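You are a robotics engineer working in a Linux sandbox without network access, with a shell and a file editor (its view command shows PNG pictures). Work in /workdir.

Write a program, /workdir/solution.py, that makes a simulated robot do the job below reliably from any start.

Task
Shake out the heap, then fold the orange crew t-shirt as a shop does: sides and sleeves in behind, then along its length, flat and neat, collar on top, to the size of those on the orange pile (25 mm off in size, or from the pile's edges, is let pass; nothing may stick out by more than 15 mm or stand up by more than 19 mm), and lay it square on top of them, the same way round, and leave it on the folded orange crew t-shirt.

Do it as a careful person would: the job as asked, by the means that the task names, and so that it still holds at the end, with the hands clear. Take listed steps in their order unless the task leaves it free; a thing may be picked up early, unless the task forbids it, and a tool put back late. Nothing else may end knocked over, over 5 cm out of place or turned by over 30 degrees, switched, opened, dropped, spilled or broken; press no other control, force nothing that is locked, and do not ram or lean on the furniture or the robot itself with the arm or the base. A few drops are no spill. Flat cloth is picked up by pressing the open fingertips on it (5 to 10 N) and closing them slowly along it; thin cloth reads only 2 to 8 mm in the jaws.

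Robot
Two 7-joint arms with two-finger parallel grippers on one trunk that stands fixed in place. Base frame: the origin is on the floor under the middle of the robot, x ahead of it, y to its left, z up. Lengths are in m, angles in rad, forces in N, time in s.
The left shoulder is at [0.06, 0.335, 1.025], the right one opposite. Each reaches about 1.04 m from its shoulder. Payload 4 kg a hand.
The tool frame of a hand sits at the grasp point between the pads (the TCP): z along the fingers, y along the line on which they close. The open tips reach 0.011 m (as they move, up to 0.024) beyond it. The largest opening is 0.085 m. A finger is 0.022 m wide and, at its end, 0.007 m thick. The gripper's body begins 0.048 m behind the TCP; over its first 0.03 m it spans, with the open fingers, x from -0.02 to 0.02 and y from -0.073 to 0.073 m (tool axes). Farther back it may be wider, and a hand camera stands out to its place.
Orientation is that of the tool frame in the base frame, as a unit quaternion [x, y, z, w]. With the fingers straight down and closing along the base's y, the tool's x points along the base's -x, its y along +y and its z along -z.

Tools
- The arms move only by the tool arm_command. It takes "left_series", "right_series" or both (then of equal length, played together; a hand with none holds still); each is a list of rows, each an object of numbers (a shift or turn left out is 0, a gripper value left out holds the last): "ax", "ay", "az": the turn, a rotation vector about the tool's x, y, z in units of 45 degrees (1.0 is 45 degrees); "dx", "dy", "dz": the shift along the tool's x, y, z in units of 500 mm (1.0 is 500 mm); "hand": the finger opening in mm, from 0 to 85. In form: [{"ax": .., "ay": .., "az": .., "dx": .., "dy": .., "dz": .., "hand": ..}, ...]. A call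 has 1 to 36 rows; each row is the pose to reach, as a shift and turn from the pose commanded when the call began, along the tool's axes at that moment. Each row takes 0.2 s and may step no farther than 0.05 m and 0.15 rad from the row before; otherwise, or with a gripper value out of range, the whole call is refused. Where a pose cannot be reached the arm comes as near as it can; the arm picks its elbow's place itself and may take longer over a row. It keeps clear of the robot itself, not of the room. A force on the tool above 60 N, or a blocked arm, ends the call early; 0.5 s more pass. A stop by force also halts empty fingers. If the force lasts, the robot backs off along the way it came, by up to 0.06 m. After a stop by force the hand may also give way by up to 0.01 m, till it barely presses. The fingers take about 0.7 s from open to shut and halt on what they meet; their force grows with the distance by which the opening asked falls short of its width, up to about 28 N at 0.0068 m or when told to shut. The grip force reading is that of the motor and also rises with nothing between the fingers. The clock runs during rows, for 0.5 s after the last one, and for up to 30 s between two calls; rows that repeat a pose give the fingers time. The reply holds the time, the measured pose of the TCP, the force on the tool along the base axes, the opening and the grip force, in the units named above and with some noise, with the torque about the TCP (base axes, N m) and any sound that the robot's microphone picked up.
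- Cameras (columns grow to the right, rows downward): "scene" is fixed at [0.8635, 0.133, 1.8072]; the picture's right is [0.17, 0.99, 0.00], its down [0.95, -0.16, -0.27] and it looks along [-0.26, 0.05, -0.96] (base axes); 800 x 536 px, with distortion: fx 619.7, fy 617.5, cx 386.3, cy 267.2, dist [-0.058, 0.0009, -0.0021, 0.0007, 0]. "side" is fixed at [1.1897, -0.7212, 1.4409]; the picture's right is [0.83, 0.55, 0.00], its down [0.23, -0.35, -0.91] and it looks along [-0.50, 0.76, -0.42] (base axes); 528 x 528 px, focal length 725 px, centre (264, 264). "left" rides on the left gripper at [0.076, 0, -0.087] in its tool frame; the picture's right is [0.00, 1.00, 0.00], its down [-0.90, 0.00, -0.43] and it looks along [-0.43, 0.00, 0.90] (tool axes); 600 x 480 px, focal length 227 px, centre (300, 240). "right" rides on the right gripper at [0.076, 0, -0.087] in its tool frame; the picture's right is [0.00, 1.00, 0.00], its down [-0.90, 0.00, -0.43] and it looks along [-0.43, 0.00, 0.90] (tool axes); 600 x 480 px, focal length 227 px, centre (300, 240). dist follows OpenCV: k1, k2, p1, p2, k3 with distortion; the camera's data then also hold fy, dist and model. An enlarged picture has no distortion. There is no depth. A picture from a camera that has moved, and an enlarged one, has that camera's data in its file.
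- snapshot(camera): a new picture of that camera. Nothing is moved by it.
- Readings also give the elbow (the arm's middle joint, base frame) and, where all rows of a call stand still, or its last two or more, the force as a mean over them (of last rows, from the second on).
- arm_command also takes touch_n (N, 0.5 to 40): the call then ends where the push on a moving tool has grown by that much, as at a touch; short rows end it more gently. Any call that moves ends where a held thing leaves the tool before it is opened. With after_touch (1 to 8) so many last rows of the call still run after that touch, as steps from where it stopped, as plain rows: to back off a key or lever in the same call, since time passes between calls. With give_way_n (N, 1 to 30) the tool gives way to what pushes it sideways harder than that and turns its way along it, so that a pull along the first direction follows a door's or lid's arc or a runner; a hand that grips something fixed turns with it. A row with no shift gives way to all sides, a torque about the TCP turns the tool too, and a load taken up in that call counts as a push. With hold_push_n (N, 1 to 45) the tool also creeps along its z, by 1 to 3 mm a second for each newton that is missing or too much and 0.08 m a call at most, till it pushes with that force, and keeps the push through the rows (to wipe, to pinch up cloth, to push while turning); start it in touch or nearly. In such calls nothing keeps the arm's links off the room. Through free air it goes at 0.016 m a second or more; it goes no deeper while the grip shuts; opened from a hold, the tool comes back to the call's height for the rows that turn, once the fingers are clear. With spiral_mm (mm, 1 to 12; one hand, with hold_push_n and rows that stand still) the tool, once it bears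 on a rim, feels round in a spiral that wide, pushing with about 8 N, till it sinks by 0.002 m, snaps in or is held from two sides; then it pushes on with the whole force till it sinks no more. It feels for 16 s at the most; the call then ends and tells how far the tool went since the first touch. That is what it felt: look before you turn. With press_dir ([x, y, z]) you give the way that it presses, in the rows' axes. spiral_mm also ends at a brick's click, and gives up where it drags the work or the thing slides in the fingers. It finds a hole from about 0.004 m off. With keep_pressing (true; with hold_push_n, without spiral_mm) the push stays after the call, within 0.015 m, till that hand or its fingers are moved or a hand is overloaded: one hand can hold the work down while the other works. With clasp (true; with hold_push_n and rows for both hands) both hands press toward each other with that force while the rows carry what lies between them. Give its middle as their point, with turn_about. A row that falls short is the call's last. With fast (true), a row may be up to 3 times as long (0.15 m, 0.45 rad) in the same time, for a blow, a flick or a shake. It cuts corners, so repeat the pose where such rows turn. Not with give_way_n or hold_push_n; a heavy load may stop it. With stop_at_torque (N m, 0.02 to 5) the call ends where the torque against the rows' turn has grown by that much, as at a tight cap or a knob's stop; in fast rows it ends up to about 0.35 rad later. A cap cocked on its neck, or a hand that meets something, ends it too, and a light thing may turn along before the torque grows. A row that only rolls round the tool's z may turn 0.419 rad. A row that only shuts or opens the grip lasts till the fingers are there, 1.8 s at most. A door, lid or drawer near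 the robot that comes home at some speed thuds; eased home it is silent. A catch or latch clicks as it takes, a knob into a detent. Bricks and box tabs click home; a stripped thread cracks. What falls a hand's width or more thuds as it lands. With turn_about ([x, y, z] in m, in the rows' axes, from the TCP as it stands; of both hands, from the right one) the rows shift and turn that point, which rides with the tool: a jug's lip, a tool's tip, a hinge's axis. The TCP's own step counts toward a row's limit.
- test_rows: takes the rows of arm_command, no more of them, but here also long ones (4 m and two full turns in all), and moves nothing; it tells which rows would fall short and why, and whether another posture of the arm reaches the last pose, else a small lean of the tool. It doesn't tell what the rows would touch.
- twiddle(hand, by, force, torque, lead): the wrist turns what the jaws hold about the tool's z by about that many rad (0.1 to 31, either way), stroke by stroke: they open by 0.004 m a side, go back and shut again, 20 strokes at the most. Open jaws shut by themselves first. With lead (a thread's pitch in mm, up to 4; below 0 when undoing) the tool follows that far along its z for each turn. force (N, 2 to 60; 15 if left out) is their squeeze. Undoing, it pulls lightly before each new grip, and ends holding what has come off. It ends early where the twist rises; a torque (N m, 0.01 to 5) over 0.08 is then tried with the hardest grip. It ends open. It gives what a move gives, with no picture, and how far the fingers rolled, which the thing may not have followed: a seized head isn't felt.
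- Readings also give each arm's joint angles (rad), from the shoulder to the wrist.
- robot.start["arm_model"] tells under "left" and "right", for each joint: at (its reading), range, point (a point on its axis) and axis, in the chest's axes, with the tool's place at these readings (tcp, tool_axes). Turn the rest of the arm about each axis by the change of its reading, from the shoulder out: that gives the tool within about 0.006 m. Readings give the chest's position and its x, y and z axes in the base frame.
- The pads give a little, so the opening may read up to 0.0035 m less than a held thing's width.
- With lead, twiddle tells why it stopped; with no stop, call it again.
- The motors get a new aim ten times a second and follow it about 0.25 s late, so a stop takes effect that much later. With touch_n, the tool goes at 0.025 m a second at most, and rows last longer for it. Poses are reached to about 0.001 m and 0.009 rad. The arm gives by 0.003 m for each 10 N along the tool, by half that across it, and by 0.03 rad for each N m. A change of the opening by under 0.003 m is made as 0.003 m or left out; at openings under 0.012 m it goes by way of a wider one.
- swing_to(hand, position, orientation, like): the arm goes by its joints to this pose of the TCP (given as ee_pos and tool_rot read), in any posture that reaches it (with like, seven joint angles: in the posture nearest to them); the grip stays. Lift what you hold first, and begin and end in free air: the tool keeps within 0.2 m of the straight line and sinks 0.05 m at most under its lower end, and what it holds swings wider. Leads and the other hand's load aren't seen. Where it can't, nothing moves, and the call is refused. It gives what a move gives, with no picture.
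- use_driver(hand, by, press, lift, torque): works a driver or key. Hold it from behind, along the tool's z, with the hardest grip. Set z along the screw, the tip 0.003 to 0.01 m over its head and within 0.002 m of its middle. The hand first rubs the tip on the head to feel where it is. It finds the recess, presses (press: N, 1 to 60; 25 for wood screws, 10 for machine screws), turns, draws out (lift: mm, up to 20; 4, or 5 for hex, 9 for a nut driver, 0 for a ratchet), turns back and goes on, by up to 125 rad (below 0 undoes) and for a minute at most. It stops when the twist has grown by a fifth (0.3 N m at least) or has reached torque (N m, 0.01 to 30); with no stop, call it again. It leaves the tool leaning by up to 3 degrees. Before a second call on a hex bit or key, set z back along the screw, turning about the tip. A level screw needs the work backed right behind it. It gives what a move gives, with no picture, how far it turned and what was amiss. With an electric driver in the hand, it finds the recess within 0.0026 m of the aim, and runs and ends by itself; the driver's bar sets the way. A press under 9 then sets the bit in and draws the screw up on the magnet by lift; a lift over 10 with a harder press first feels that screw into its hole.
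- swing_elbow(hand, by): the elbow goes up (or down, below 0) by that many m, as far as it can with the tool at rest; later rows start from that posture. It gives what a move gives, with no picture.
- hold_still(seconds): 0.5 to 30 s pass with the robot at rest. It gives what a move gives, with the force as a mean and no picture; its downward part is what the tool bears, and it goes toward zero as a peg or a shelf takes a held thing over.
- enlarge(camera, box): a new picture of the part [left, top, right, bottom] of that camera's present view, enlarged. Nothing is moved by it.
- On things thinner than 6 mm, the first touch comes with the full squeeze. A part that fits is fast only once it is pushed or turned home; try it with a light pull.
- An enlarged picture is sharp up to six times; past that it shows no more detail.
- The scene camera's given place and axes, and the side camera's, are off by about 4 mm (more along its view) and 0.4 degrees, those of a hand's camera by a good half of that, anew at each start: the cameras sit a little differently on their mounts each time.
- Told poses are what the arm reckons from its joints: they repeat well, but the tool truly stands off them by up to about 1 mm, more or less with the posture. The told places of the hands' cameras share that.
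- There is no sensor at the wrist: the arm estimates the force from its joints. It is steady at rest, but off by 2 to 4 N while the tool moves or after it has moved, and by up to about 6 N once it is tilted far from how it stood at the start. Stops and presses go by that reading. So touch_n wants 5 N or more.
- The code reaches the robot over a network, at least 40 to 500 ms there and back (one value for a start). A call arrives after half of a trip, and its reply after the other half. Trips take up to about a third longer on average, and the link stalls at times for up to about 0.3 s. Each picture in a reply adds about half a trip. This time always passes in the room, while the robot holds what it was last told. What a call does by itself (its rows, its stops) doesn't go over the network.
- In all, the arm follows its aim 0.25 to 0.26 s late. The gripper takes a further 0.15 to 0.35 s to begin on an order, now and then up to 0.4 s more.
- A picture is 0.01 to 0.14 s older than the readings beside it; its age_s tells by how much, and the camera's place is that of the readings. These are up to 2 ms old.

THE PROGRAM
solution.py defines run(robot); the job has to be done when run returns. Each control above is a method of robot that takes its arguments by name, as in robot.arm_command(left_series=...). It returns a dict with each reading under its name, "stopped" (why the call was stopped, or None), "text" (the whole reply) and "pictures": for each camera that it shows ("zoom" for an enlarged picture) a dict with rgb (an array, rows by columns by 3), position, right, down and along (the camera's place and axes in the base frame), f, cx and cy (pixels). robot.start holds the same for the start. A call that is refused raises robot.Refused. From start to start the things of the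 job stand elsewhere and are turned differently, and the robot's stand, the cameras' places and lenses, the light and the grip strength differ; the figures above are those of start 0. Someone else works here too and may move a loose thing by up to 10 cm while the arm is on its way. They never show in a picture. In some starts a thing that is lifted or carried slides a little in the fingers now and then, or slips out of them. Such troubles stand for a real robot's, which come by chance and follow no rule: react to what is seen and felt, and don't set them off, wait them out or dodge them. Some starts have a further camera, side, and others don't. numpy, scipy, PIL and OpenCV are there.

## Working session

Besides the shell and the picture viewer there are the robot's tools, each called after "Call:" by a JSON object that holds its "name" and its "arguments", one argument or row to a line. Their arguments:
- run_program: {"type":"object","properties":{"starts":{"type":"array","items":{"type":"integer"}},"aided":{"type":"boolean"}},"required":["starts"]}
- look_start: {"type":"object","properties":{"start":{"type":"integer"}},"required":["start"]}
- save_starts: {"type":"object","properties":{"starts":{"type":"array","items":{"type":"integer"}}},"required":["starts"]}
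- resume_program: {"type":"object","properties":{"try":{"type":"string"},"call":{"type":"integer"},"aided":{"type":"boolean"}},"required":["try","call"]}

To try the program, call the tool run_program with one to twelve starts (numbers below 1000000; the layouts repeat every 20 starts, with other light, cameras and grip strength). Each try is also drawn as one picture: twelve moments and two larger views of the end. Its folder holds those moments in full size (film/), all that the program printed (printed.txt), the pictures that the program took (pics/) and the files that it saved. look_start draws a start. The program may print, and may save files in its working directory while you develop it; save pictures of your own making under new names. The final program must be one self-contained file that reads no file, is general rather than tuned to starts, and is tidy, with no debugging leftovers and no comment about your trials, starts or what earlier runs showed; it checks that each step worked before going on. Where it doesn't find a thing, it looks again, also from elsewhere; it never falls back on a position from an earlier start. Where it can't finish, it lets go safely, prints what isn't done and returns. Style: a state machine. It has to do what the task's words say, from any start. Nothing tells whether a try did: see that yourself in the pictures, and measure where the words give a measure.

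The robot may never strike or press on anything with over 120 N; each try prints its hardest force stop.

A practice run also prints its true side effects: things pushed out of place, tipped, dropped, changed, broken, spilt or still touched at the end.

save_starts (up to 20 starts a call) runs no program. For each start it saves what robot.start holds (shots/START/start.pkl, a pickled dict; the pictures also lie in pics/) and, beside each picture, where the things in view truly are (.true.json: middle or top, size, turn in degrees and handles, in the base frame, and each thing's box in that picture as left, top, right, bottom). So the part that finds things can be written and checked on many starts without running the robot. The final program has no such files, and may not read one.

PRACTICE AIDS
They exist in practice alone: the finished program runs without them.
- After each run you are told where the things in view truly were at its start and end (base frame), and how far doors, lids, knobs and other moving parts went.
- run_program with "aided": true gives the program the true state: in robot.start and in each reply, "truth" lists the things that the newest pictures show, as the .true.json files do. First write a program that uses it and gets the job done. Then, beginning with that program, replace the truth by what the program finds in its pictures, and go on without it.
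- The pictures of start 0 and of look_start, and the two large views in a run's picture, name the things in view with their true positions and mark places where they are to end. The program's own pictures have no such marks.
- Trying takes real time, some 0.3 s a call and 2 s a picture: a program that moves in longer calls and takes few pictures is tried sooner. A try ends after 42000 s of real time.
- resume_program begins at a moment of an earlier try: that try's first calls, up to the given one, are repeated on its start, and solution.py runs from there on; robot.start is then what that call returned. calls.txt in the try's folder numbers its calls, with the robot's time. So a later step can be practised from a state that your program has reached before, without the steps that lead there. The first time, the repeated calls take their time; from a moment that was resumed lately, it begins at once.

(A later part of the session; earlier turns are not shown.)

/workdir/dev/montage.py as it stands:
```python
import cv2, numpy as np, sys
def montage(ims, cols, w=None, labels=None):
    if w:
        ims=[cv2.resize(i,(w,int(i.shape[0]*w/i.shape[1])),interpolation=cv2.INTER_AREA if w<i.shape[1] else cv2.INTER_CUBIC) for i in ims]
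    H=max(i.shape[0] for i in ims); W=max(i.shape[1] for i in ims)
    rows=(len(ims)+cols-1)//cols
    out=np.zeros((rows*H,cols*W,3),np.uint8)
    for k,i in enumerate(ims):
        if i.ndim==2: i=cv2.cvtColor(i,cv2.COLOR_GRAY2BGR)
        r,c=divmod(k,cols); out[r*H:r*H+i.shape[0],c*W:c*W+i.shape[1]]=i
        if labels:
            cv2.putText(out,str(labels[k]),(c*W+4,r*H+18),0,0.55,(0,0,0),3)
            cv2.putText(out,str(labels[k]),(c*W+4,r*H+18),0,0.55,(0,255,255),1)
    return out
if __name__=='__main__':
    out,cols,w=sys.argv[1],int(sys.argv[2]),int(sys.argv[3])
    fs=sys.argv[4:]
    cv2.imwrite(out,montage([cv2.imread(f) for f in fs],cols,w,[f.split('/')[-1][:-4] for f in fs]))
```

View /workdir/view/a.png

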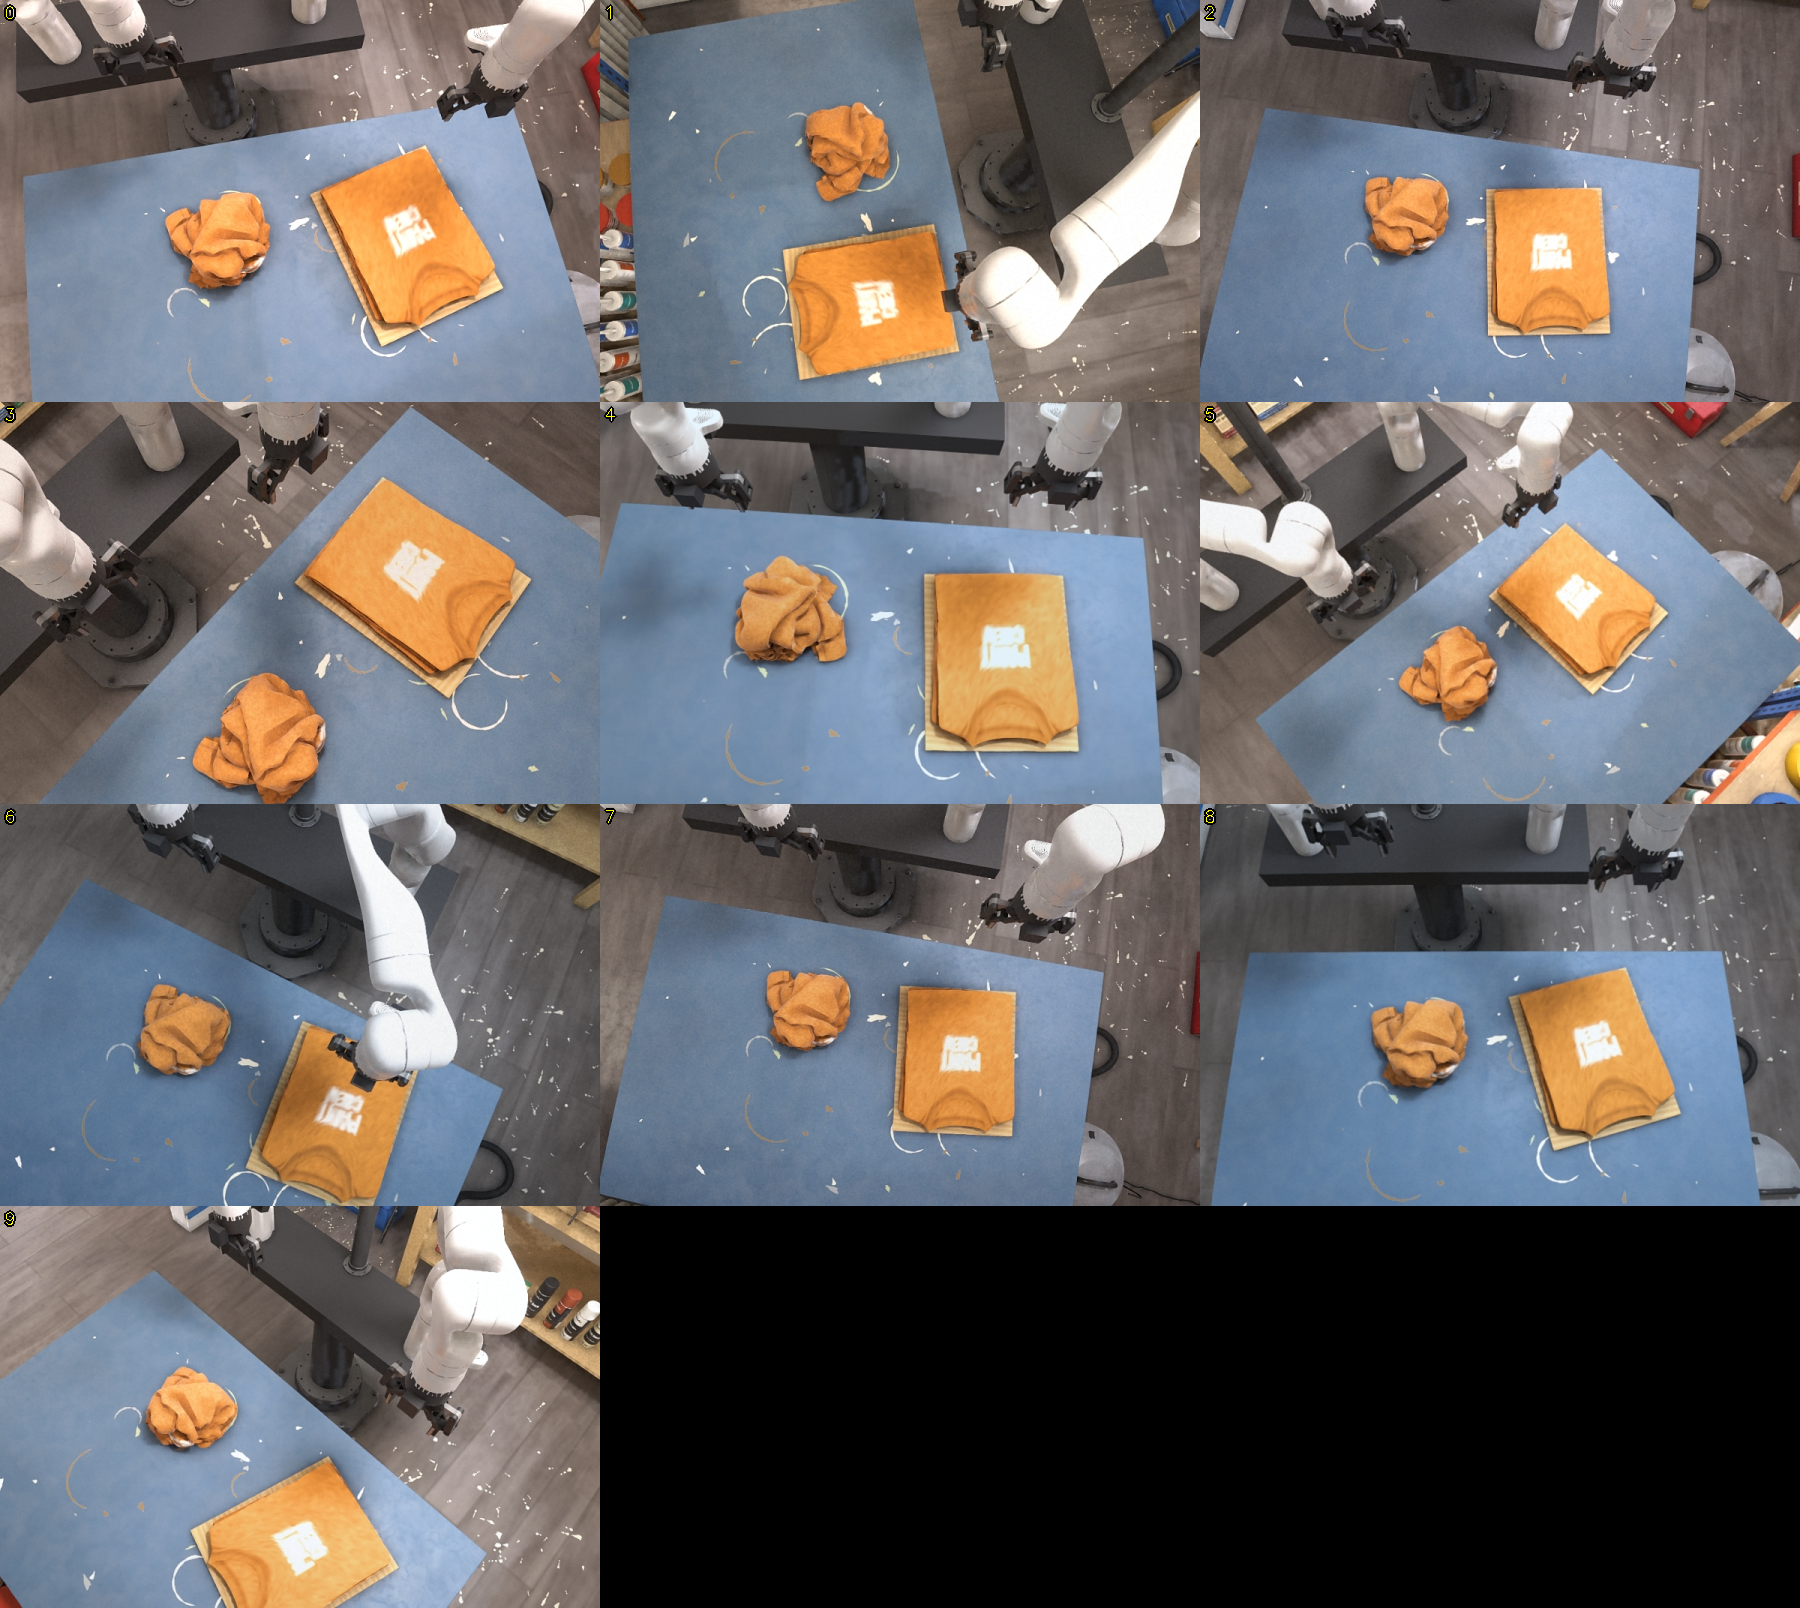

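View /workdir/view/b.png

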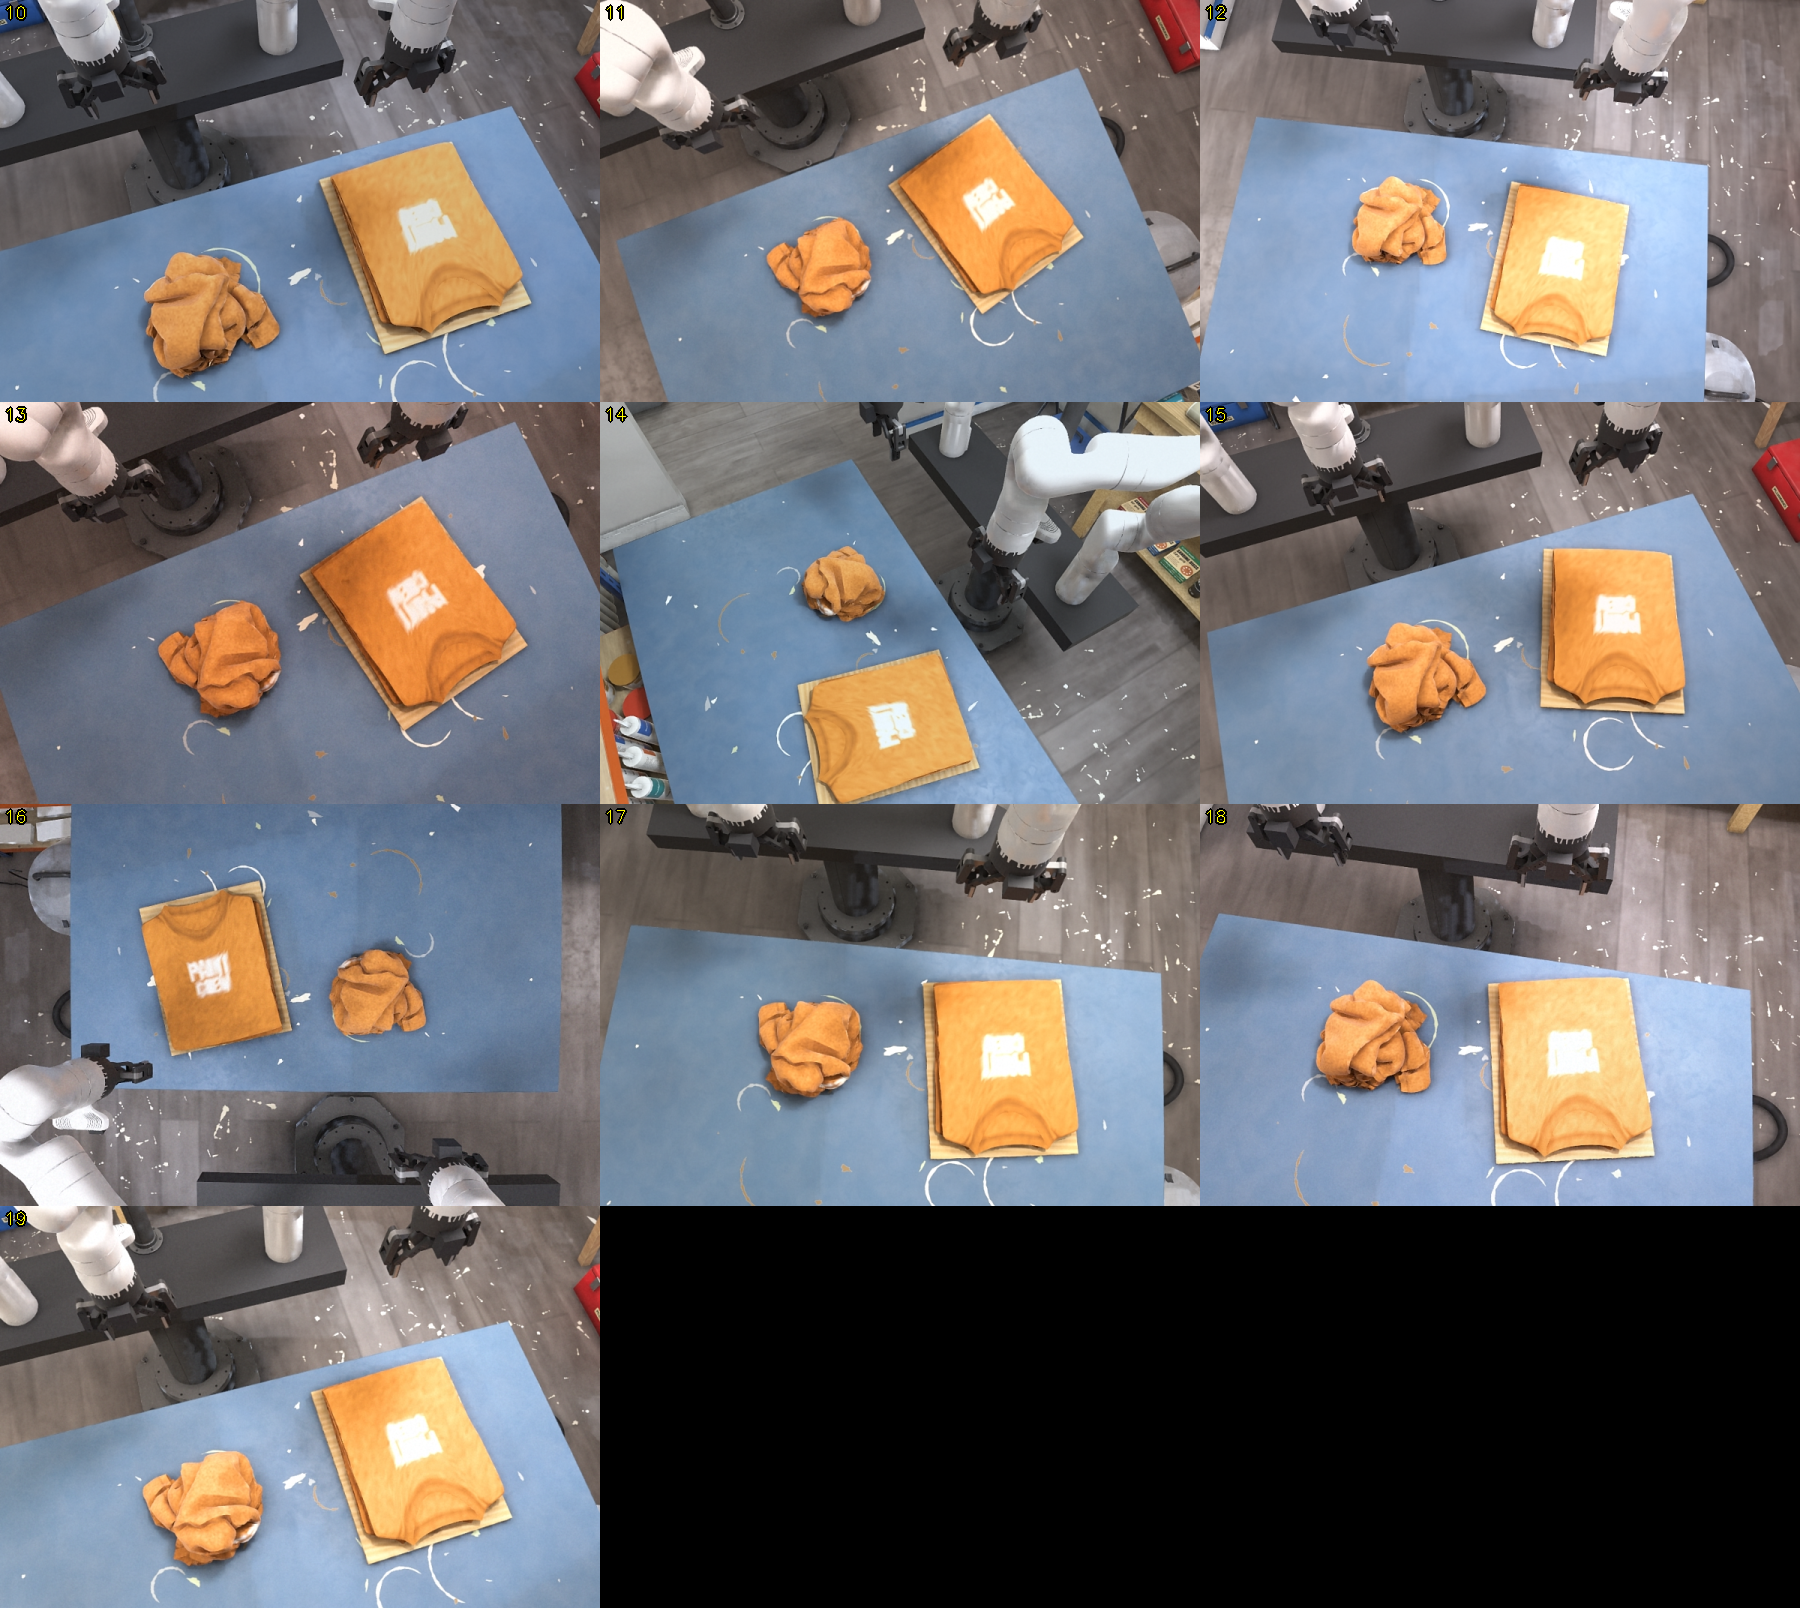

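```bash
cd /workdir; python3 -c "
import pickle,json,numpy as np
for s in range(20):
    d=pickle.load(open(f'shots/{s}/start.pkl','rb'))
    t=json.load(open(f'shots/{s}/pics/000_scene.true.json'))['things']
    p=d['pictures']['scene']
    print(s,list(d['pictures']),'cam',p['position'],p['along'],p['f'],p['rgb'].shape,'chest',d['chest position'],d['chest axes'][0], 'sh',d['arm_model']['left']['point'][1])
    for x in t:
        print('    ',x['name'],{k:v for k,v in x.items() if k in('top','size','yaw','centre','foot_top_z')})
"
```

```text
0 ['scene', 'right', 'left', 'side'] cam [0.8635 0.133  1.8072] [-0.2636  0.0456 -0.9635] 619.7 (536, 800, 3) chest [0.0001, 0.0001, 1.0249] [1.0, -0.0002, 0.0] sh [0.06, 0.3354, 0.0]
     orange pile {'top': [0.72, 0.431, 0.785], 'size': [0.3, 0.37], 'yaw': -76.0}
     orange crew t-shirt {'centre': [0.644, 0.025, 0.781]}
     folded orange crew t-shirt {'centre': [0.718, 0.436, 0.778], 'size': [0.286, 0.372, 0.02], 'yaw': -75.0, 'foot_top_z': [0.769, 0.788]}
     folded orange crew t-shirt {'centre': [0.723, 0.432, 0.758], 'size': [0.286, 0.372, 0.02], 'yaw': -78.0, 'foot_top_z': [0.745, 0.771]}
     shirt board {'centre': [0.72, 0.431, 0.744], 'size': [0.31, 0.38, 0.009], 'yaw': -76.0, 'foot_top_z': [0.74, 0.749]}
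1 ['scene', 'right', 'left', 'side'] cam [0.6112 0.3784 1.7726] [-0.0391 -0.221  -0.9745] 554.2 (536, 800, 3) chest [-0.0001, 0.0001, 1.0248] [1.0, -0.0002, 0.0] sh [0.0623, 0.3349, 0.0]
     orange pile {'top': [0.661, 0.387, 0.785], 'size': [0.3, 0.37], 'yaw': -90.0}
     orange crew t-shirt {'centre': [0.656, -0.005, 0.781]}
     folded orange crew t-shirt {'centre': [0.661, 0.393, 0.778], 'size': [0.286, 0.372, 0.02], 'yaw': -89.0, 'foot_top_z': [0.769, 0.788]}
     folded orange crew t-shirt {'centre': [0.667, 0.386, 0.758], 'size': [0.286, 0.372, 0.02], 'yaw': -91.0, 'foot_top_z': [0.745, 0.771]}
     shirt board {'centre': [0.661, 0.387, 0.744], 'size': [0.31, 0.38, 0.009], 'yaw': -90.0, 'foot_top_z': [0.74, 0.749]}
2 ['scene', 'right', 'left', 'side'] cam [0.7766 0.2523 1.8168] [-0.1811 -0.0272 -0.9831] 544.4 (536, 800, 3) chest [0.0, 0.0001, 1.0249] [1.0, -0.0002, 0.0] sh [0.0622, 0.3349, 0.0]
     orange pile {'top': [0.708, 0.397, 0.785], 'size': [0.3, 0.37], 'yaw': -81.0}
     orange crew t-shirt {'centre': [0.644, 0.025, 0.781]}
     folded orange crew t-shirt {'centre': [0.707, 0.403, 0.778], 'size': [0.286, 0.372, 0.02], 'yaw': -80.0, 'foot_top_z': [0.769, 0.788]}
3 ['scene', 'right', 'left', 'side'] cam [0.6972 0.0291 1.7716] [-0.1814  0.2108 -0.9605] 701.7 (536, 800, 3) chest [-0.0001, -0.0001, 1.0247] [1.0, 0.0, 0.0] sh [0.0557, 0.3332, 0.0]
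     orange pile {'top': [0.663, 0.452, 0.785], 'size': [0.3, 0.37], 'yaw': -87.0}
     orange crew t-shirt {'centre': [0.644, 0.025, 0.781]}
     folded orange crew t-shirt {'centre': [0.663, 0.458, 0.778], 'size': [0.286, 0.372, 0.02], 'yaw': -86.0, 'foot_top_z': [0.769, 0.788]}
     folded orange crew t-shirt {'centre': [0.668, 0.454, 0.758], 'size': [0.286, 0.372, 0.02], 'yaw': -89.0, 'foot_top_z': [0.745, 0.771]}
     shirt board {'centre': [0.663, 0.452, 0.744], 'size': [0.31, 0.38, 0.009], 'yaw': -87.0, 'foot_top_z': [0.74, 0.749]}
4 ['scene', 'right', 'left', 'side'] cam [0.933  0.2389 1.7901] [-0.303  -0.0197 -0.9528] 669.4 (536, 800, 3) chest [-0.0001, 0.0, 1.0248] [1.0, -0.0002, 0.0] sh [0.0607, 0.3353, 0.0]
     orange pile {'top': [0.713, 0.45, 0.785], 'size': [0.3, 0.37], 'yaw': -86.0}
     orange crew t-shirt {'centre': [0.656, -0.005, 0.781]}
     folded orange crew t-shirt {'centre': [0.712, 0.456, 0.778], 'size': [0.286, 0.372, 0.02], 'yaw': -85.0, 'foot_top_z': [0.769, 0.788]}
     folded orange crew t-shirt {'centre': [0.717, 0.453, 0.758], 'size': [0.286, 0.372, 0.02], 'yaw': -88.0, 'foot_top_z': [0.745, 0.771]}
     shirt board {'centre': [0.713, 0.45, 0.744], 'size': [0.31, 0.38, 0.009], 'yaw': -86.0, 'foot_top_z': [0.74, 0.749]}
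5 ['scene', 'right', 'left', 'side'] cam [ 0.8529 -0.0563  2.1089] [-0.2183  0.1865 -0.9579] 701.7 (536, 800, 3) chest [-0.0, -0.0001, 1.0248] [1.0, -0.0002, 0.0] sh [0.0627, 0.3346, 0.0]
     orange pile {'top': [0.717, 0.396, 0.785], 'size': [0.3, 0.37], 'yaw': -85.0}
     orange crew t-shirt {'centre': [0.644, 0.025, 0.781]}
     folded orange crew t-shirt {'centre': [0.716, 0.402, 0.778], 'size': [0.286, 0.372, 0.02], 'yaw': -84.0, 'foot_top_z': [0.769, 0.788]}
     folded orange crew t-shirt {'centre': [0.721, 0.4, 0.758], 'size': [0.286, 0.372, 0.02], 'yaw': -87.0, 'foot_top_z': [0.745, 0.771]}
     shirt board {'centre': [0.717, 0.396, 0.744], 'size': [0.31, 0.38, 0.009], 'yaw': -85.0, 'foot_top_z': [0.74, 0.749]}
6 ['scene', 'right', 'left', 'side'] cam [0.6686 0.3333 1.83  ] [-0.1878 -0.097  -0.9774] 588.1 (536, 800, 3) chest [0.0001, 0.0001, 1.0247] [1.0, -0.0002, 0.0] sh [0.0619, 0.335, 0.0]
     orange pile {'top': [0.65, 0.444, 0.785], 'size': [0.3, 0.37], 'yaw': -84.0}
     orange crew t-shirt {'centre': [0.644, 0.025, 0.781]}
     folded orange crew t-shirt {'centre': [0.649, 0.449, 0.778], 'size': [0.286, 0.372, 0.02], 'yaw': -82.0, 'foot_top_z': [0.769, 0.788]}
     folded orange crew t-shirt {'centre': [0.654, 0.45, 0.758], 'size': [0.286, 0.372, 0.02], 'yaw': -85.0, 'foot_top_z': [0.745, 0.771]}
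     shirt board {'centre': [0.65, 0.444, 0.744], 'size': [0.31, 0.38, 0.009], 'yaw': -84.0, 'foot_top_z': [0.74, 0.749]}
7 ['scene', 'right', 'left', 'side'] cam [0.7135 0.2439 1.8129] [-0.108  -0.0197 -0.994 ] 540.1 (536, 800, 3) chest [-0.0003, -0.0, 1.0248] [1.0, -0.0002, 0.0] sh [0.0629, 0.3345, 0.0]
     orange pile {'top': [0.708, 0.422, 0.785], 'size': [0.3, 0.37], 'yaw': -83.0}
     orange crew t-shirt {'centre': [0.644, 0.025, 0.781]}
     folded orange crew t-shirt {'centre': [0.707, 0.428, 0.778], 'size': [0.286, 0.372, 0.02], 'yaw': -82.0, 'foot_top_z': [0.769, 0.788]}
     folded orange crew t-shirt {'centre': [0.712, 0.429, 0.758], 'size': [0.286, 0.372, 0.02], 'yaw': -84.0, 'foot_top_z': [0.745, 0.771]}
8 ['scene', 'right', 'left', 'side'] cam [0.8853 0.1807 1.8229] [-3.039e-01 -8.000e-04 -9.527e-01] 609.6 (536, 800, 3) chest [0.0, 0.0, 1.0248] [1.0, -0.0002, 0.0] sh [0.0629, 0.3346, 0.0]
     orange pile {'top': [0.673, 0.426, 0.785], 'size': [0.3, 0.37], 'yaw': -75.0}
     orange crew t-shirt {'centre': [0.644, 0.025, 0.781]}
     folded orange crew t-shirt {'centre': [0.671, 0.432, 0.778], 'size': [0.286, 0.372, 0.02], 'yaw': -74.0, 'foot_top_z': [0.769, 0.788]}
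     folded orange crew t-shirt {'centre': [0.675, 0.426, 0.758], 'size': [0.286, 0.372, 0.02], 'yaw': -77.0, 'foot_top_z': [0.745, 0.771]}
     shirt board {'centre': [0.673, 0.426, 0.744], 'size': [0.31, 0.38, 0.009], 'yaw': -75.0, 'foot_top_z': [0.74, 0.749]}
9 ['scene', 'right', 'left', 'side'] cam [0.818  0.5418 1.8083] [-0.3121 -0.3029 -0.9005] 596.9 (536, 800, 3) chest [0.0002, 0.0001, 1.0248] [1.0, 0.0, 0.0] sh [0.0623, 0.3349, 0.0]
     orange pile {'top': [0.708, 0.452, 0.785], 'size': [0.3, 0.37], 'yaw': -107.0}
     orange crew t-shirt {'centre': [0.644, 0.025, 0.781]}
     folded orange crew t-shirt {'centre': [0.71, 0.458, 0.778], 'size': [0.286, 0.372, 0.02], 'yaw': -105.0, 'foot_top_z': [0.769, 0.788]}
     folded orange crew t-shirt {'centre': [0.711, 0.456, 0.758], 'size': [0.286, 0.372, 0.02], 'yaw': -108.0, 'foot_top_z': [0.745, 0.771]}
     shirt board {'centre': [0.708, 0.452, 0.744], 'size': [0.31, 0.38, 0.009], 'yaw': -107.0, 'foot_top_z': [0.74, 0.749]}
10 ['scene', 'right', 'left', 'side'] cam [0.8869 0.0918 1.7573] [-0.3809  0.1221 -0.9165] 701.7 (536, 800, 3) chest [-0.0002, -0.0001, 1.0249] [1.0, -0.0002, 0.0] sh [0.0627, 0.3347, 0.0]
     orange pile {'top': [0.639, 0.456, 0.785], 'size': [0.3, 0.37], 'yaw': -90.0}
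     orange crew t-shirt {'centre': [0.656, -0.005, 0.781]}
     folded orange crew t-shirt {'centre': [0.638, 0.462, 0.778], 'size': [0.286, 0.372, 0.02], 'yaw': -89.0, 'foot_top_z': [0.769, 0.788]}
     folded orange crew t-shirt {'centre': [0.645, 0.455, 0.758], 'size': [0.286, 0.372, 0.02], 'yaw': -91.0, 'foot_top_z': [0.745, 0.771]}
     shirt board {'centre': [0.639, 0.456, 0.744], 'size': [0.31, 0.38, 0.009], 'yaw': -90.0, 'foot_top_z': [0.74, 0.749]}
11 ['scene', 'right', 'left', 'side'] cam [0.6591 0.1737 1.8224] [-0.0948  0.0366 -0.9948] 594.6 (536, 800, 3) chest [0.0002, -0.0001, 1.0246] [1.0, -0.0002, 0.0] sh [0.0607, 0.3353, 0.0]
     orange pile {'top': [0.658, 0.425, 0.785], 'size': [0.3, 0.37], 'yaw': -75.0}
     orange crew t-shirt {'centre': [0.644, 0.025, 0.781]}
     folded orange crew t-shirt {'centre': [0.656, 0.43, 0.778], 'size': [0.286, 0.372, 0.02], 'yaw': -74.0, 'foot_top_z': [0.769, 0.788]}
     folded orange crew t-shirt {'centre': [0.66, 0.425, 0.758], 'size': [0.286, 0.372, 0.02], 'yaw': -76.0, 'foot_top_z': [0.745, 0.771]}
12 ['scene', 'right', 'left', 'side'] cam [0.7989 0.2445 1.8123] [-0.217  -0.0249 -0.9759] 568.3 (536, 800, 3) chest [0.0002, -0.0001, 1.0248] [1.0, -0.0002, 0.0] sh [0.0637, 0.3339, 0.0]
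     orange pile {'top': [0.711, 0.407, 0.785], 'size': [0.3, 0.37], 'yaw': -96.0}
     orange crew t-shirt {'centre': [0.656, -0.005, 0.781]}
     folded orange crew t-shirt {'centre': [0.711, 0.413, 0.778], 'size': [0.286, 0.372, 0.02], 'yaw': -94.0, 'foot_top_z': [0.769, 0.788]}
13 ['scene', 'right', 'left', 'side'] cam [0.712  0.1439 1.7946] [-0.1143  0.0471 -0.9923] 683.0 (536, 800, 3) chest [0.0, 0.0001, 1.0249] [1.0, -0.0002, 0.0] sh [0.0617, 0.3351, 0.0]
     orange pile {'top': [0.696, 0.407, 0.785], 'size': [0.3, 0.37], 'yaw': -79.0}
     orange crew t-shirt {'centre': [0.644, 0.025, 0.781]}
     folded orange crew t-shirt {'centre': [0.695, 0.412, 0.778], 'size': [0.286, 0.372, 0.02], 'yaw': -78.0, 'foot_top_z': [0.769, 0.788]}
     folded orange crew t-shirt {'centre': [0.7, 0.411, 0.758], 'size': [0.286, 0.372, 0.02], 'yaw': -80.0, 'foot_top_z': [0.745, 0.771]}
     shirt board {'centre': [0.696, 0.407, 0.744], 'size': [0.31, 0.38, 0.009], 'yaw': -79.0, 'foot_top_z': [0.74, 0.749]}
14 ['scene', 'right', 'left', 'side'] cam [0.7976 0.5949 1.7656] [-0.2145 -0.4202 -0.8817] 543.0 (536, 800, 3) chest [-0.0, 0.0001, 1.0247] [1.0, -0.0002, 0.0] sh [0.0557, 0.3332, 0.0]
     orange pile {'top': [0.715, 0.419, 0.785], 'size': [0.3, 0.37], 'yaw': -102.0}
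     orange crew t-shirt {'centre': [0.644, 0.025, 0.781]}
     folded orange crew t-shirt {'centre': [0.716, 0.425, 0.778], 'size': [0.286, 0.372, 0.02], 'yaw': -101.0, 'foot_top_z': [0.769, 0.788]}
     folded orange crew t-shirt {'centre': [0.718, 0.418, 0.758], 'size': [0.286, 0.372, 0.02], 'yaw': -104.0, 'foot_top_z': [0.745, 0.771]}
     shirt board {'centre': [0.715, 0.419, 0.744], 'size': [0.31, 0.38, 0.009], 'yaw': -102.0, 'foot_top_z': [0.74, 0.749]}
15 ['scene', 'right', 'left', 'side'] cam [0.9157 0.079  1.7877] [-0.3478  0.1094 -0.9312] 645.9 (536, 800, 3) chest [0.0001, -0.0, 1.0247] [1.0, -0.0002, 0.0] sh [0.0612, 0.3353, 0.0]
     orange pile {'top': [0.671, 0.441, 0.785], 'size': [0.3, 0.37], 'yaw': -111.0}
     orange crew t-shirt {'centre': [0.656, -0.005, 0.781]}
     folded orange crew t-shirt {'centre': [0.673, 0.446, 0.778], 'size': [0.286, 0.372, 0.02], 'yaw': -110.0, 'foot_top_z': [0.769, 0.788]}
     folded orange crew t-shirt {'centre': [0.672, 0.447, 0.758], 'size': [0.286, 0.372, 0.02], 'yaw': -112.0, 'foot_top_z': [0.745, 0.771]}
     shirt board {'centre': [0.671, 0.441, 0.744], 'size': [0.31, 0.38, 0.009], 'yaw': -111.0, 'foot_top_z': [0.74, 0.749]}
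16 ['scene', 'right', 'left', 'side'] cam [0.6465 0.1889 1.8261] [-0.0189  0.0382 -0.9991] 585.5 (536, 800, 3) chest [0.0001, 0.0, 1.0246] [1.0, -0.0002, 0.0] sh [0.0602, 0.3354, 0.0]
     orange pile {'top': [0.707, 0.412, 0.785], 'size': [0.3, 0.37], 'yaw': -78.0}
     orange crew t-shirt {'centre': [0.644, 0.025, 0.781]}
     folded orange crew t-shirt {'centre': [0.706, 0.417, 0.778], 'size': [0.286, 0.372, 0.02], 'yaw': -76.0, 'foot_top_z': [0.769, 0.788]}
     folded orange crew t-shirt {'centre': [0.71, 0.414, 0.758], 'size': [0.286, 0.372, 0.02], 'yaw': -79.0, 'foot_top_z': [0.745, 0.771]}
     shirt board {'centre': [0.707, 0.412, 0.744], 'size': [0.31, 0.38, 0.009], 'yaw': -78.0, 'foot_top_z': [0.74, 0.749]}
17 ['scene', 'right', 'left', 'side'] cam [0.7681 0.2014 1.8003] [-0.22   -0.0207 -0.9753] 650.1 (536, 800, 3) chest [-0.0, -0.0, 1.0249] [1.0, -0.0002, 0.0] sh [0.0647, 0.3326, 0.0]
     orange pile {'top': [0.648, 0.423, 0.785], 'size': [0.3, 0.37], 'yaw': -83.0}
     orange crew t-shirt {'centre': [0.644, 0.025, 0.781]}
     folded orange crew t-shirt {'centre': [0.647, 0.429, 0.778], 'size': [0.286, 0.372, 0.02], 'yaw': -82.0, 'foot_top_z': [0.769, 0.788]}
     folded orange crew t-shirt {'centre': [0.652, 0.43, 0.758], 'size': [0.286, 0.372, 0.02], 'yaw': -84.0, 'foot_top_z': [0.745, 0.771]}
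     shirt board {'centre': [0.648, 0.423, 0.744], 'size': [0.31, 0.38, 0.009], 'yaw': -83.0, 'foot_top_z': [0.74, 0.749]}
18 ['scene', 'right', 'left', 'side'] cam [0.9226 0.279  1.7742] [-0.352  -0.0572 -0.9343] 679.0 (536, 800, 3) chest [-0.0001, 0.0001, 1.0248] [1.0, 0.0, 0.0] sh [0.0572, 0.3346, 0.0]
     orange pile {'top': [0.637, 0.4, 0.785], 'size': [0.3, 0.37], 'yaw': -78.0}
     orange crew t-shirt {'centre': [0.656, -0.005, 0.781]}
     folded orange crew t-shirt {'centre': [0.636, 0.406, 0.778], 'size': [0.286, 0.372, 0.02], 'yaw': -77.0, 'foot_top_z': [0.769, 0.788]}
     folded orange crew t-shirt {'centre': [0.641, 0.404, 0.758], 'size': [0.286, 0.372, 0.02], 'yaw': -80.0, 'foot_top_z': [0.745, 0.771]}
     shirt board {'centre': [0.637, 0.4, 0.744], 'size': [0.31, 0.38, 0.009], 'yaw': -78.0, 'foot_top_z': [0.74, 0.749]}
19 ['scene', 'right', 'left', 'side'] cam [0.8495 0.1301 1.76  ] [-0.3406  0.0919 -0.9357] 664.0 (536, 800, 3) chest [0.0, 0.0002, 1.0247] [1.0, 0.0, 0.0] sh [0.0626, 0.3347, 0.0]
     orange pile {'top': [0.642, 0.444, 0.785], 'size': [0.3, 0.37], 'yaw': -89.0}
     orange crew t-shirt {'centre': [0.644, 0.025, 0.781]}
     folded orange crew t-shirt {'centre': [0.642, 0.449, 0.778], 'size': [0.286, 0.372, 0.02], 'yaw': -88.0, 'foot_top_z': [0.769, 0.788]}
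     folded orange crew t-shirt {'centre': [0.647, 0.443, 0.758], 'size': [0.286, 0.372, 0.02], 'yaw': -90.0, 'foot_top_z': [0.745, 0.771]}
     shirt board {'centre': [0.642, 0.444, 0.744], 'size': [0.31, 0.38, 0.009], 'yaw': -89.0, 'foot_top_z': [0.74, 0.749]}
```

```bash
cd /workdir; cat > dev/cam.py <<'E'
import cv2, numpy as np, json, pickle
def load(path):
    p=json.load(open(path[:-4]+'.json'))
    p={k:(np.array(v) if isinstance(v,list) else v) for k,v in p.items()}
    p['rgb']=cv2.imread(path)[:,:,::-1].copy()
    return p
def project(p,P):
    d=np.asarray(P,float)-p['position']
    z=d@p['along']; x=d@p['right']/z; y=d@p['down']/z
    if 'dist' in p:
        k1,k2,p1,p2,k3=p['dist']; r=x*x+y*y; s=1+k1*r+k2*r*r+k3*r**3
        x,y=x*s+2*p1*x*y+p2*(r+2*x*x), y*s+p1*(r+2*y*y)+2*p2*x*y
    u=p['f']*x+p['cx']; v=p.get('fy',p['f'])*y+p['cy']
    u=np.where(z>0.02,u,-1e4)
    return np.stack([u,v],-1)
def top(p,z=0.74,x0=0.25,x1=1.35,y0=-0.85,y1=0.95,res=0.002):
    xs=np.arange(x1,x0,-res); ys=np.arange(y1,y0,-res)
    X,Y=np.meshgrid(xs,ys,indexing='ij')
    uv=project(p,np.stack([X,Y,np.full_like(X,z)],-1)).astype(np.float32)
    return cv2.remap(p['rgb'],uv[...,0],uv[...,1],cv2.INTER_LINEAR)
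def grid(im,x1=1.35,y1=0.95,res=0.002):
    im=im.copy()
    for x in np.arange(0,1.5,0.1):
        r=int(round((x1-x)/res)); cv2.line(im,(0,r),(im.shape[1],r),(0,255,0),1); cv2.putText(im,'%.1f'%x,(0,r),0,0.4,(255,255,255))
    for y in np.arange(-1,1,0.1):
        c=int(round((y1-y)/res)); cv2.line(im,(c,0),(c,im.shape[0]),(0,255,0),1); cv2.putText(im,'%.1f'%y,(c,12),0,0.4,(255,255,255))
    return im
E
python3 -c "
import sys; sys.path.insert(0,'dev')
from montage import *; from cam import *
ims=[grid(top(load(f'shots/{s}/pics/000_scene.png')))[:,:,::-1] for s in (1,5,14,10)]
cv2.imwrite('view/a.png',montage(ims,2,900,[1,5,14,10]))
ims=[cv2.imread(f'shots/{s}/pics/000_side.png') for s in range(20)]
cv2.imwrite('view/b.png',montage(ims,5,300,list(range(20))))
for s in range(20):
    p=load(f'shots/{s}/pics/000_side.png'); print(s,p['position'],p['along'],p['f'])
"
```

```text
0 [ 1.1897 -0.7212  1.4409] [-0.5001  0.758  -0.4188] 725.3
1 [0.044  0.7449 1.2712] [ 0.5787 -0.6528 -0.4888] 619.4
2 [1.4537 0.5019 1.1638] [-0.9269 -0.2274 -0.2985] 694.6
3 [1.1727 0.8712 1.2075] [-0.7134 -0.6103 -0.3443] 660.7
4 [1.2555 0.8761 1.1342] [-0.7497 -0.6149 -0.2447] 643.8
5 [ 1.289  -0.6877  1.3851] [-0.581   0.7229 -0.3739] 725.3
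6 [ 0.9692 -0.4659  1.2504] [-0.5072  0.7704 -0.3863] 556.2
7 [ 1.2107 -0.2803  1.2887] [-0.7275  0.5308 -0.4347] 604.3
8 [1.3398 0.7941 1.1932] [-0.82   -0.4911 -0.2939] 648.1
9 [ 1.4767 -0.0228  1.1189] [-0.9341  0.2644 -0.24  ] 661.8
10 [0.1043 0.941  1.1488] [ 0.4996 -0.8    -0.3321] 636.5
11 [0.9506 1.0611 1.1665] [-0.4315 -0.854  -0.2908] 588.1
12 [ 1.1655 -0.4269  1.1064] [-0.6764  0.7058 -0.2108] 544.3
13 [1.4731 0.197  1.105 ] [-0.9699  0.0656 -0.2346] 688.4
14 [1.5103 0.2972 1.2193] [-0.9317 -0.0374 -0.3613] 657.1
15 [1.3104 0.8125 1.2217] [-0.7943 -0.5013 -0.3433] 604.5
16 [1.4869 0.118  1.1332] [-0.9545  0.1342 -0.2663] 692.6
17 [ 1.3211 -0.1812  1.1328] [-0.8755  0.4113 -0.2536] 678.6
18 [ 0.6689 -0.5632  1.258 ] [-0.126   0.9051 -0.4061] 647.6
19 [ 1.0673 -0.4095  1.1715] [-0.6285  0.7176 -0.3001] 574.0
```

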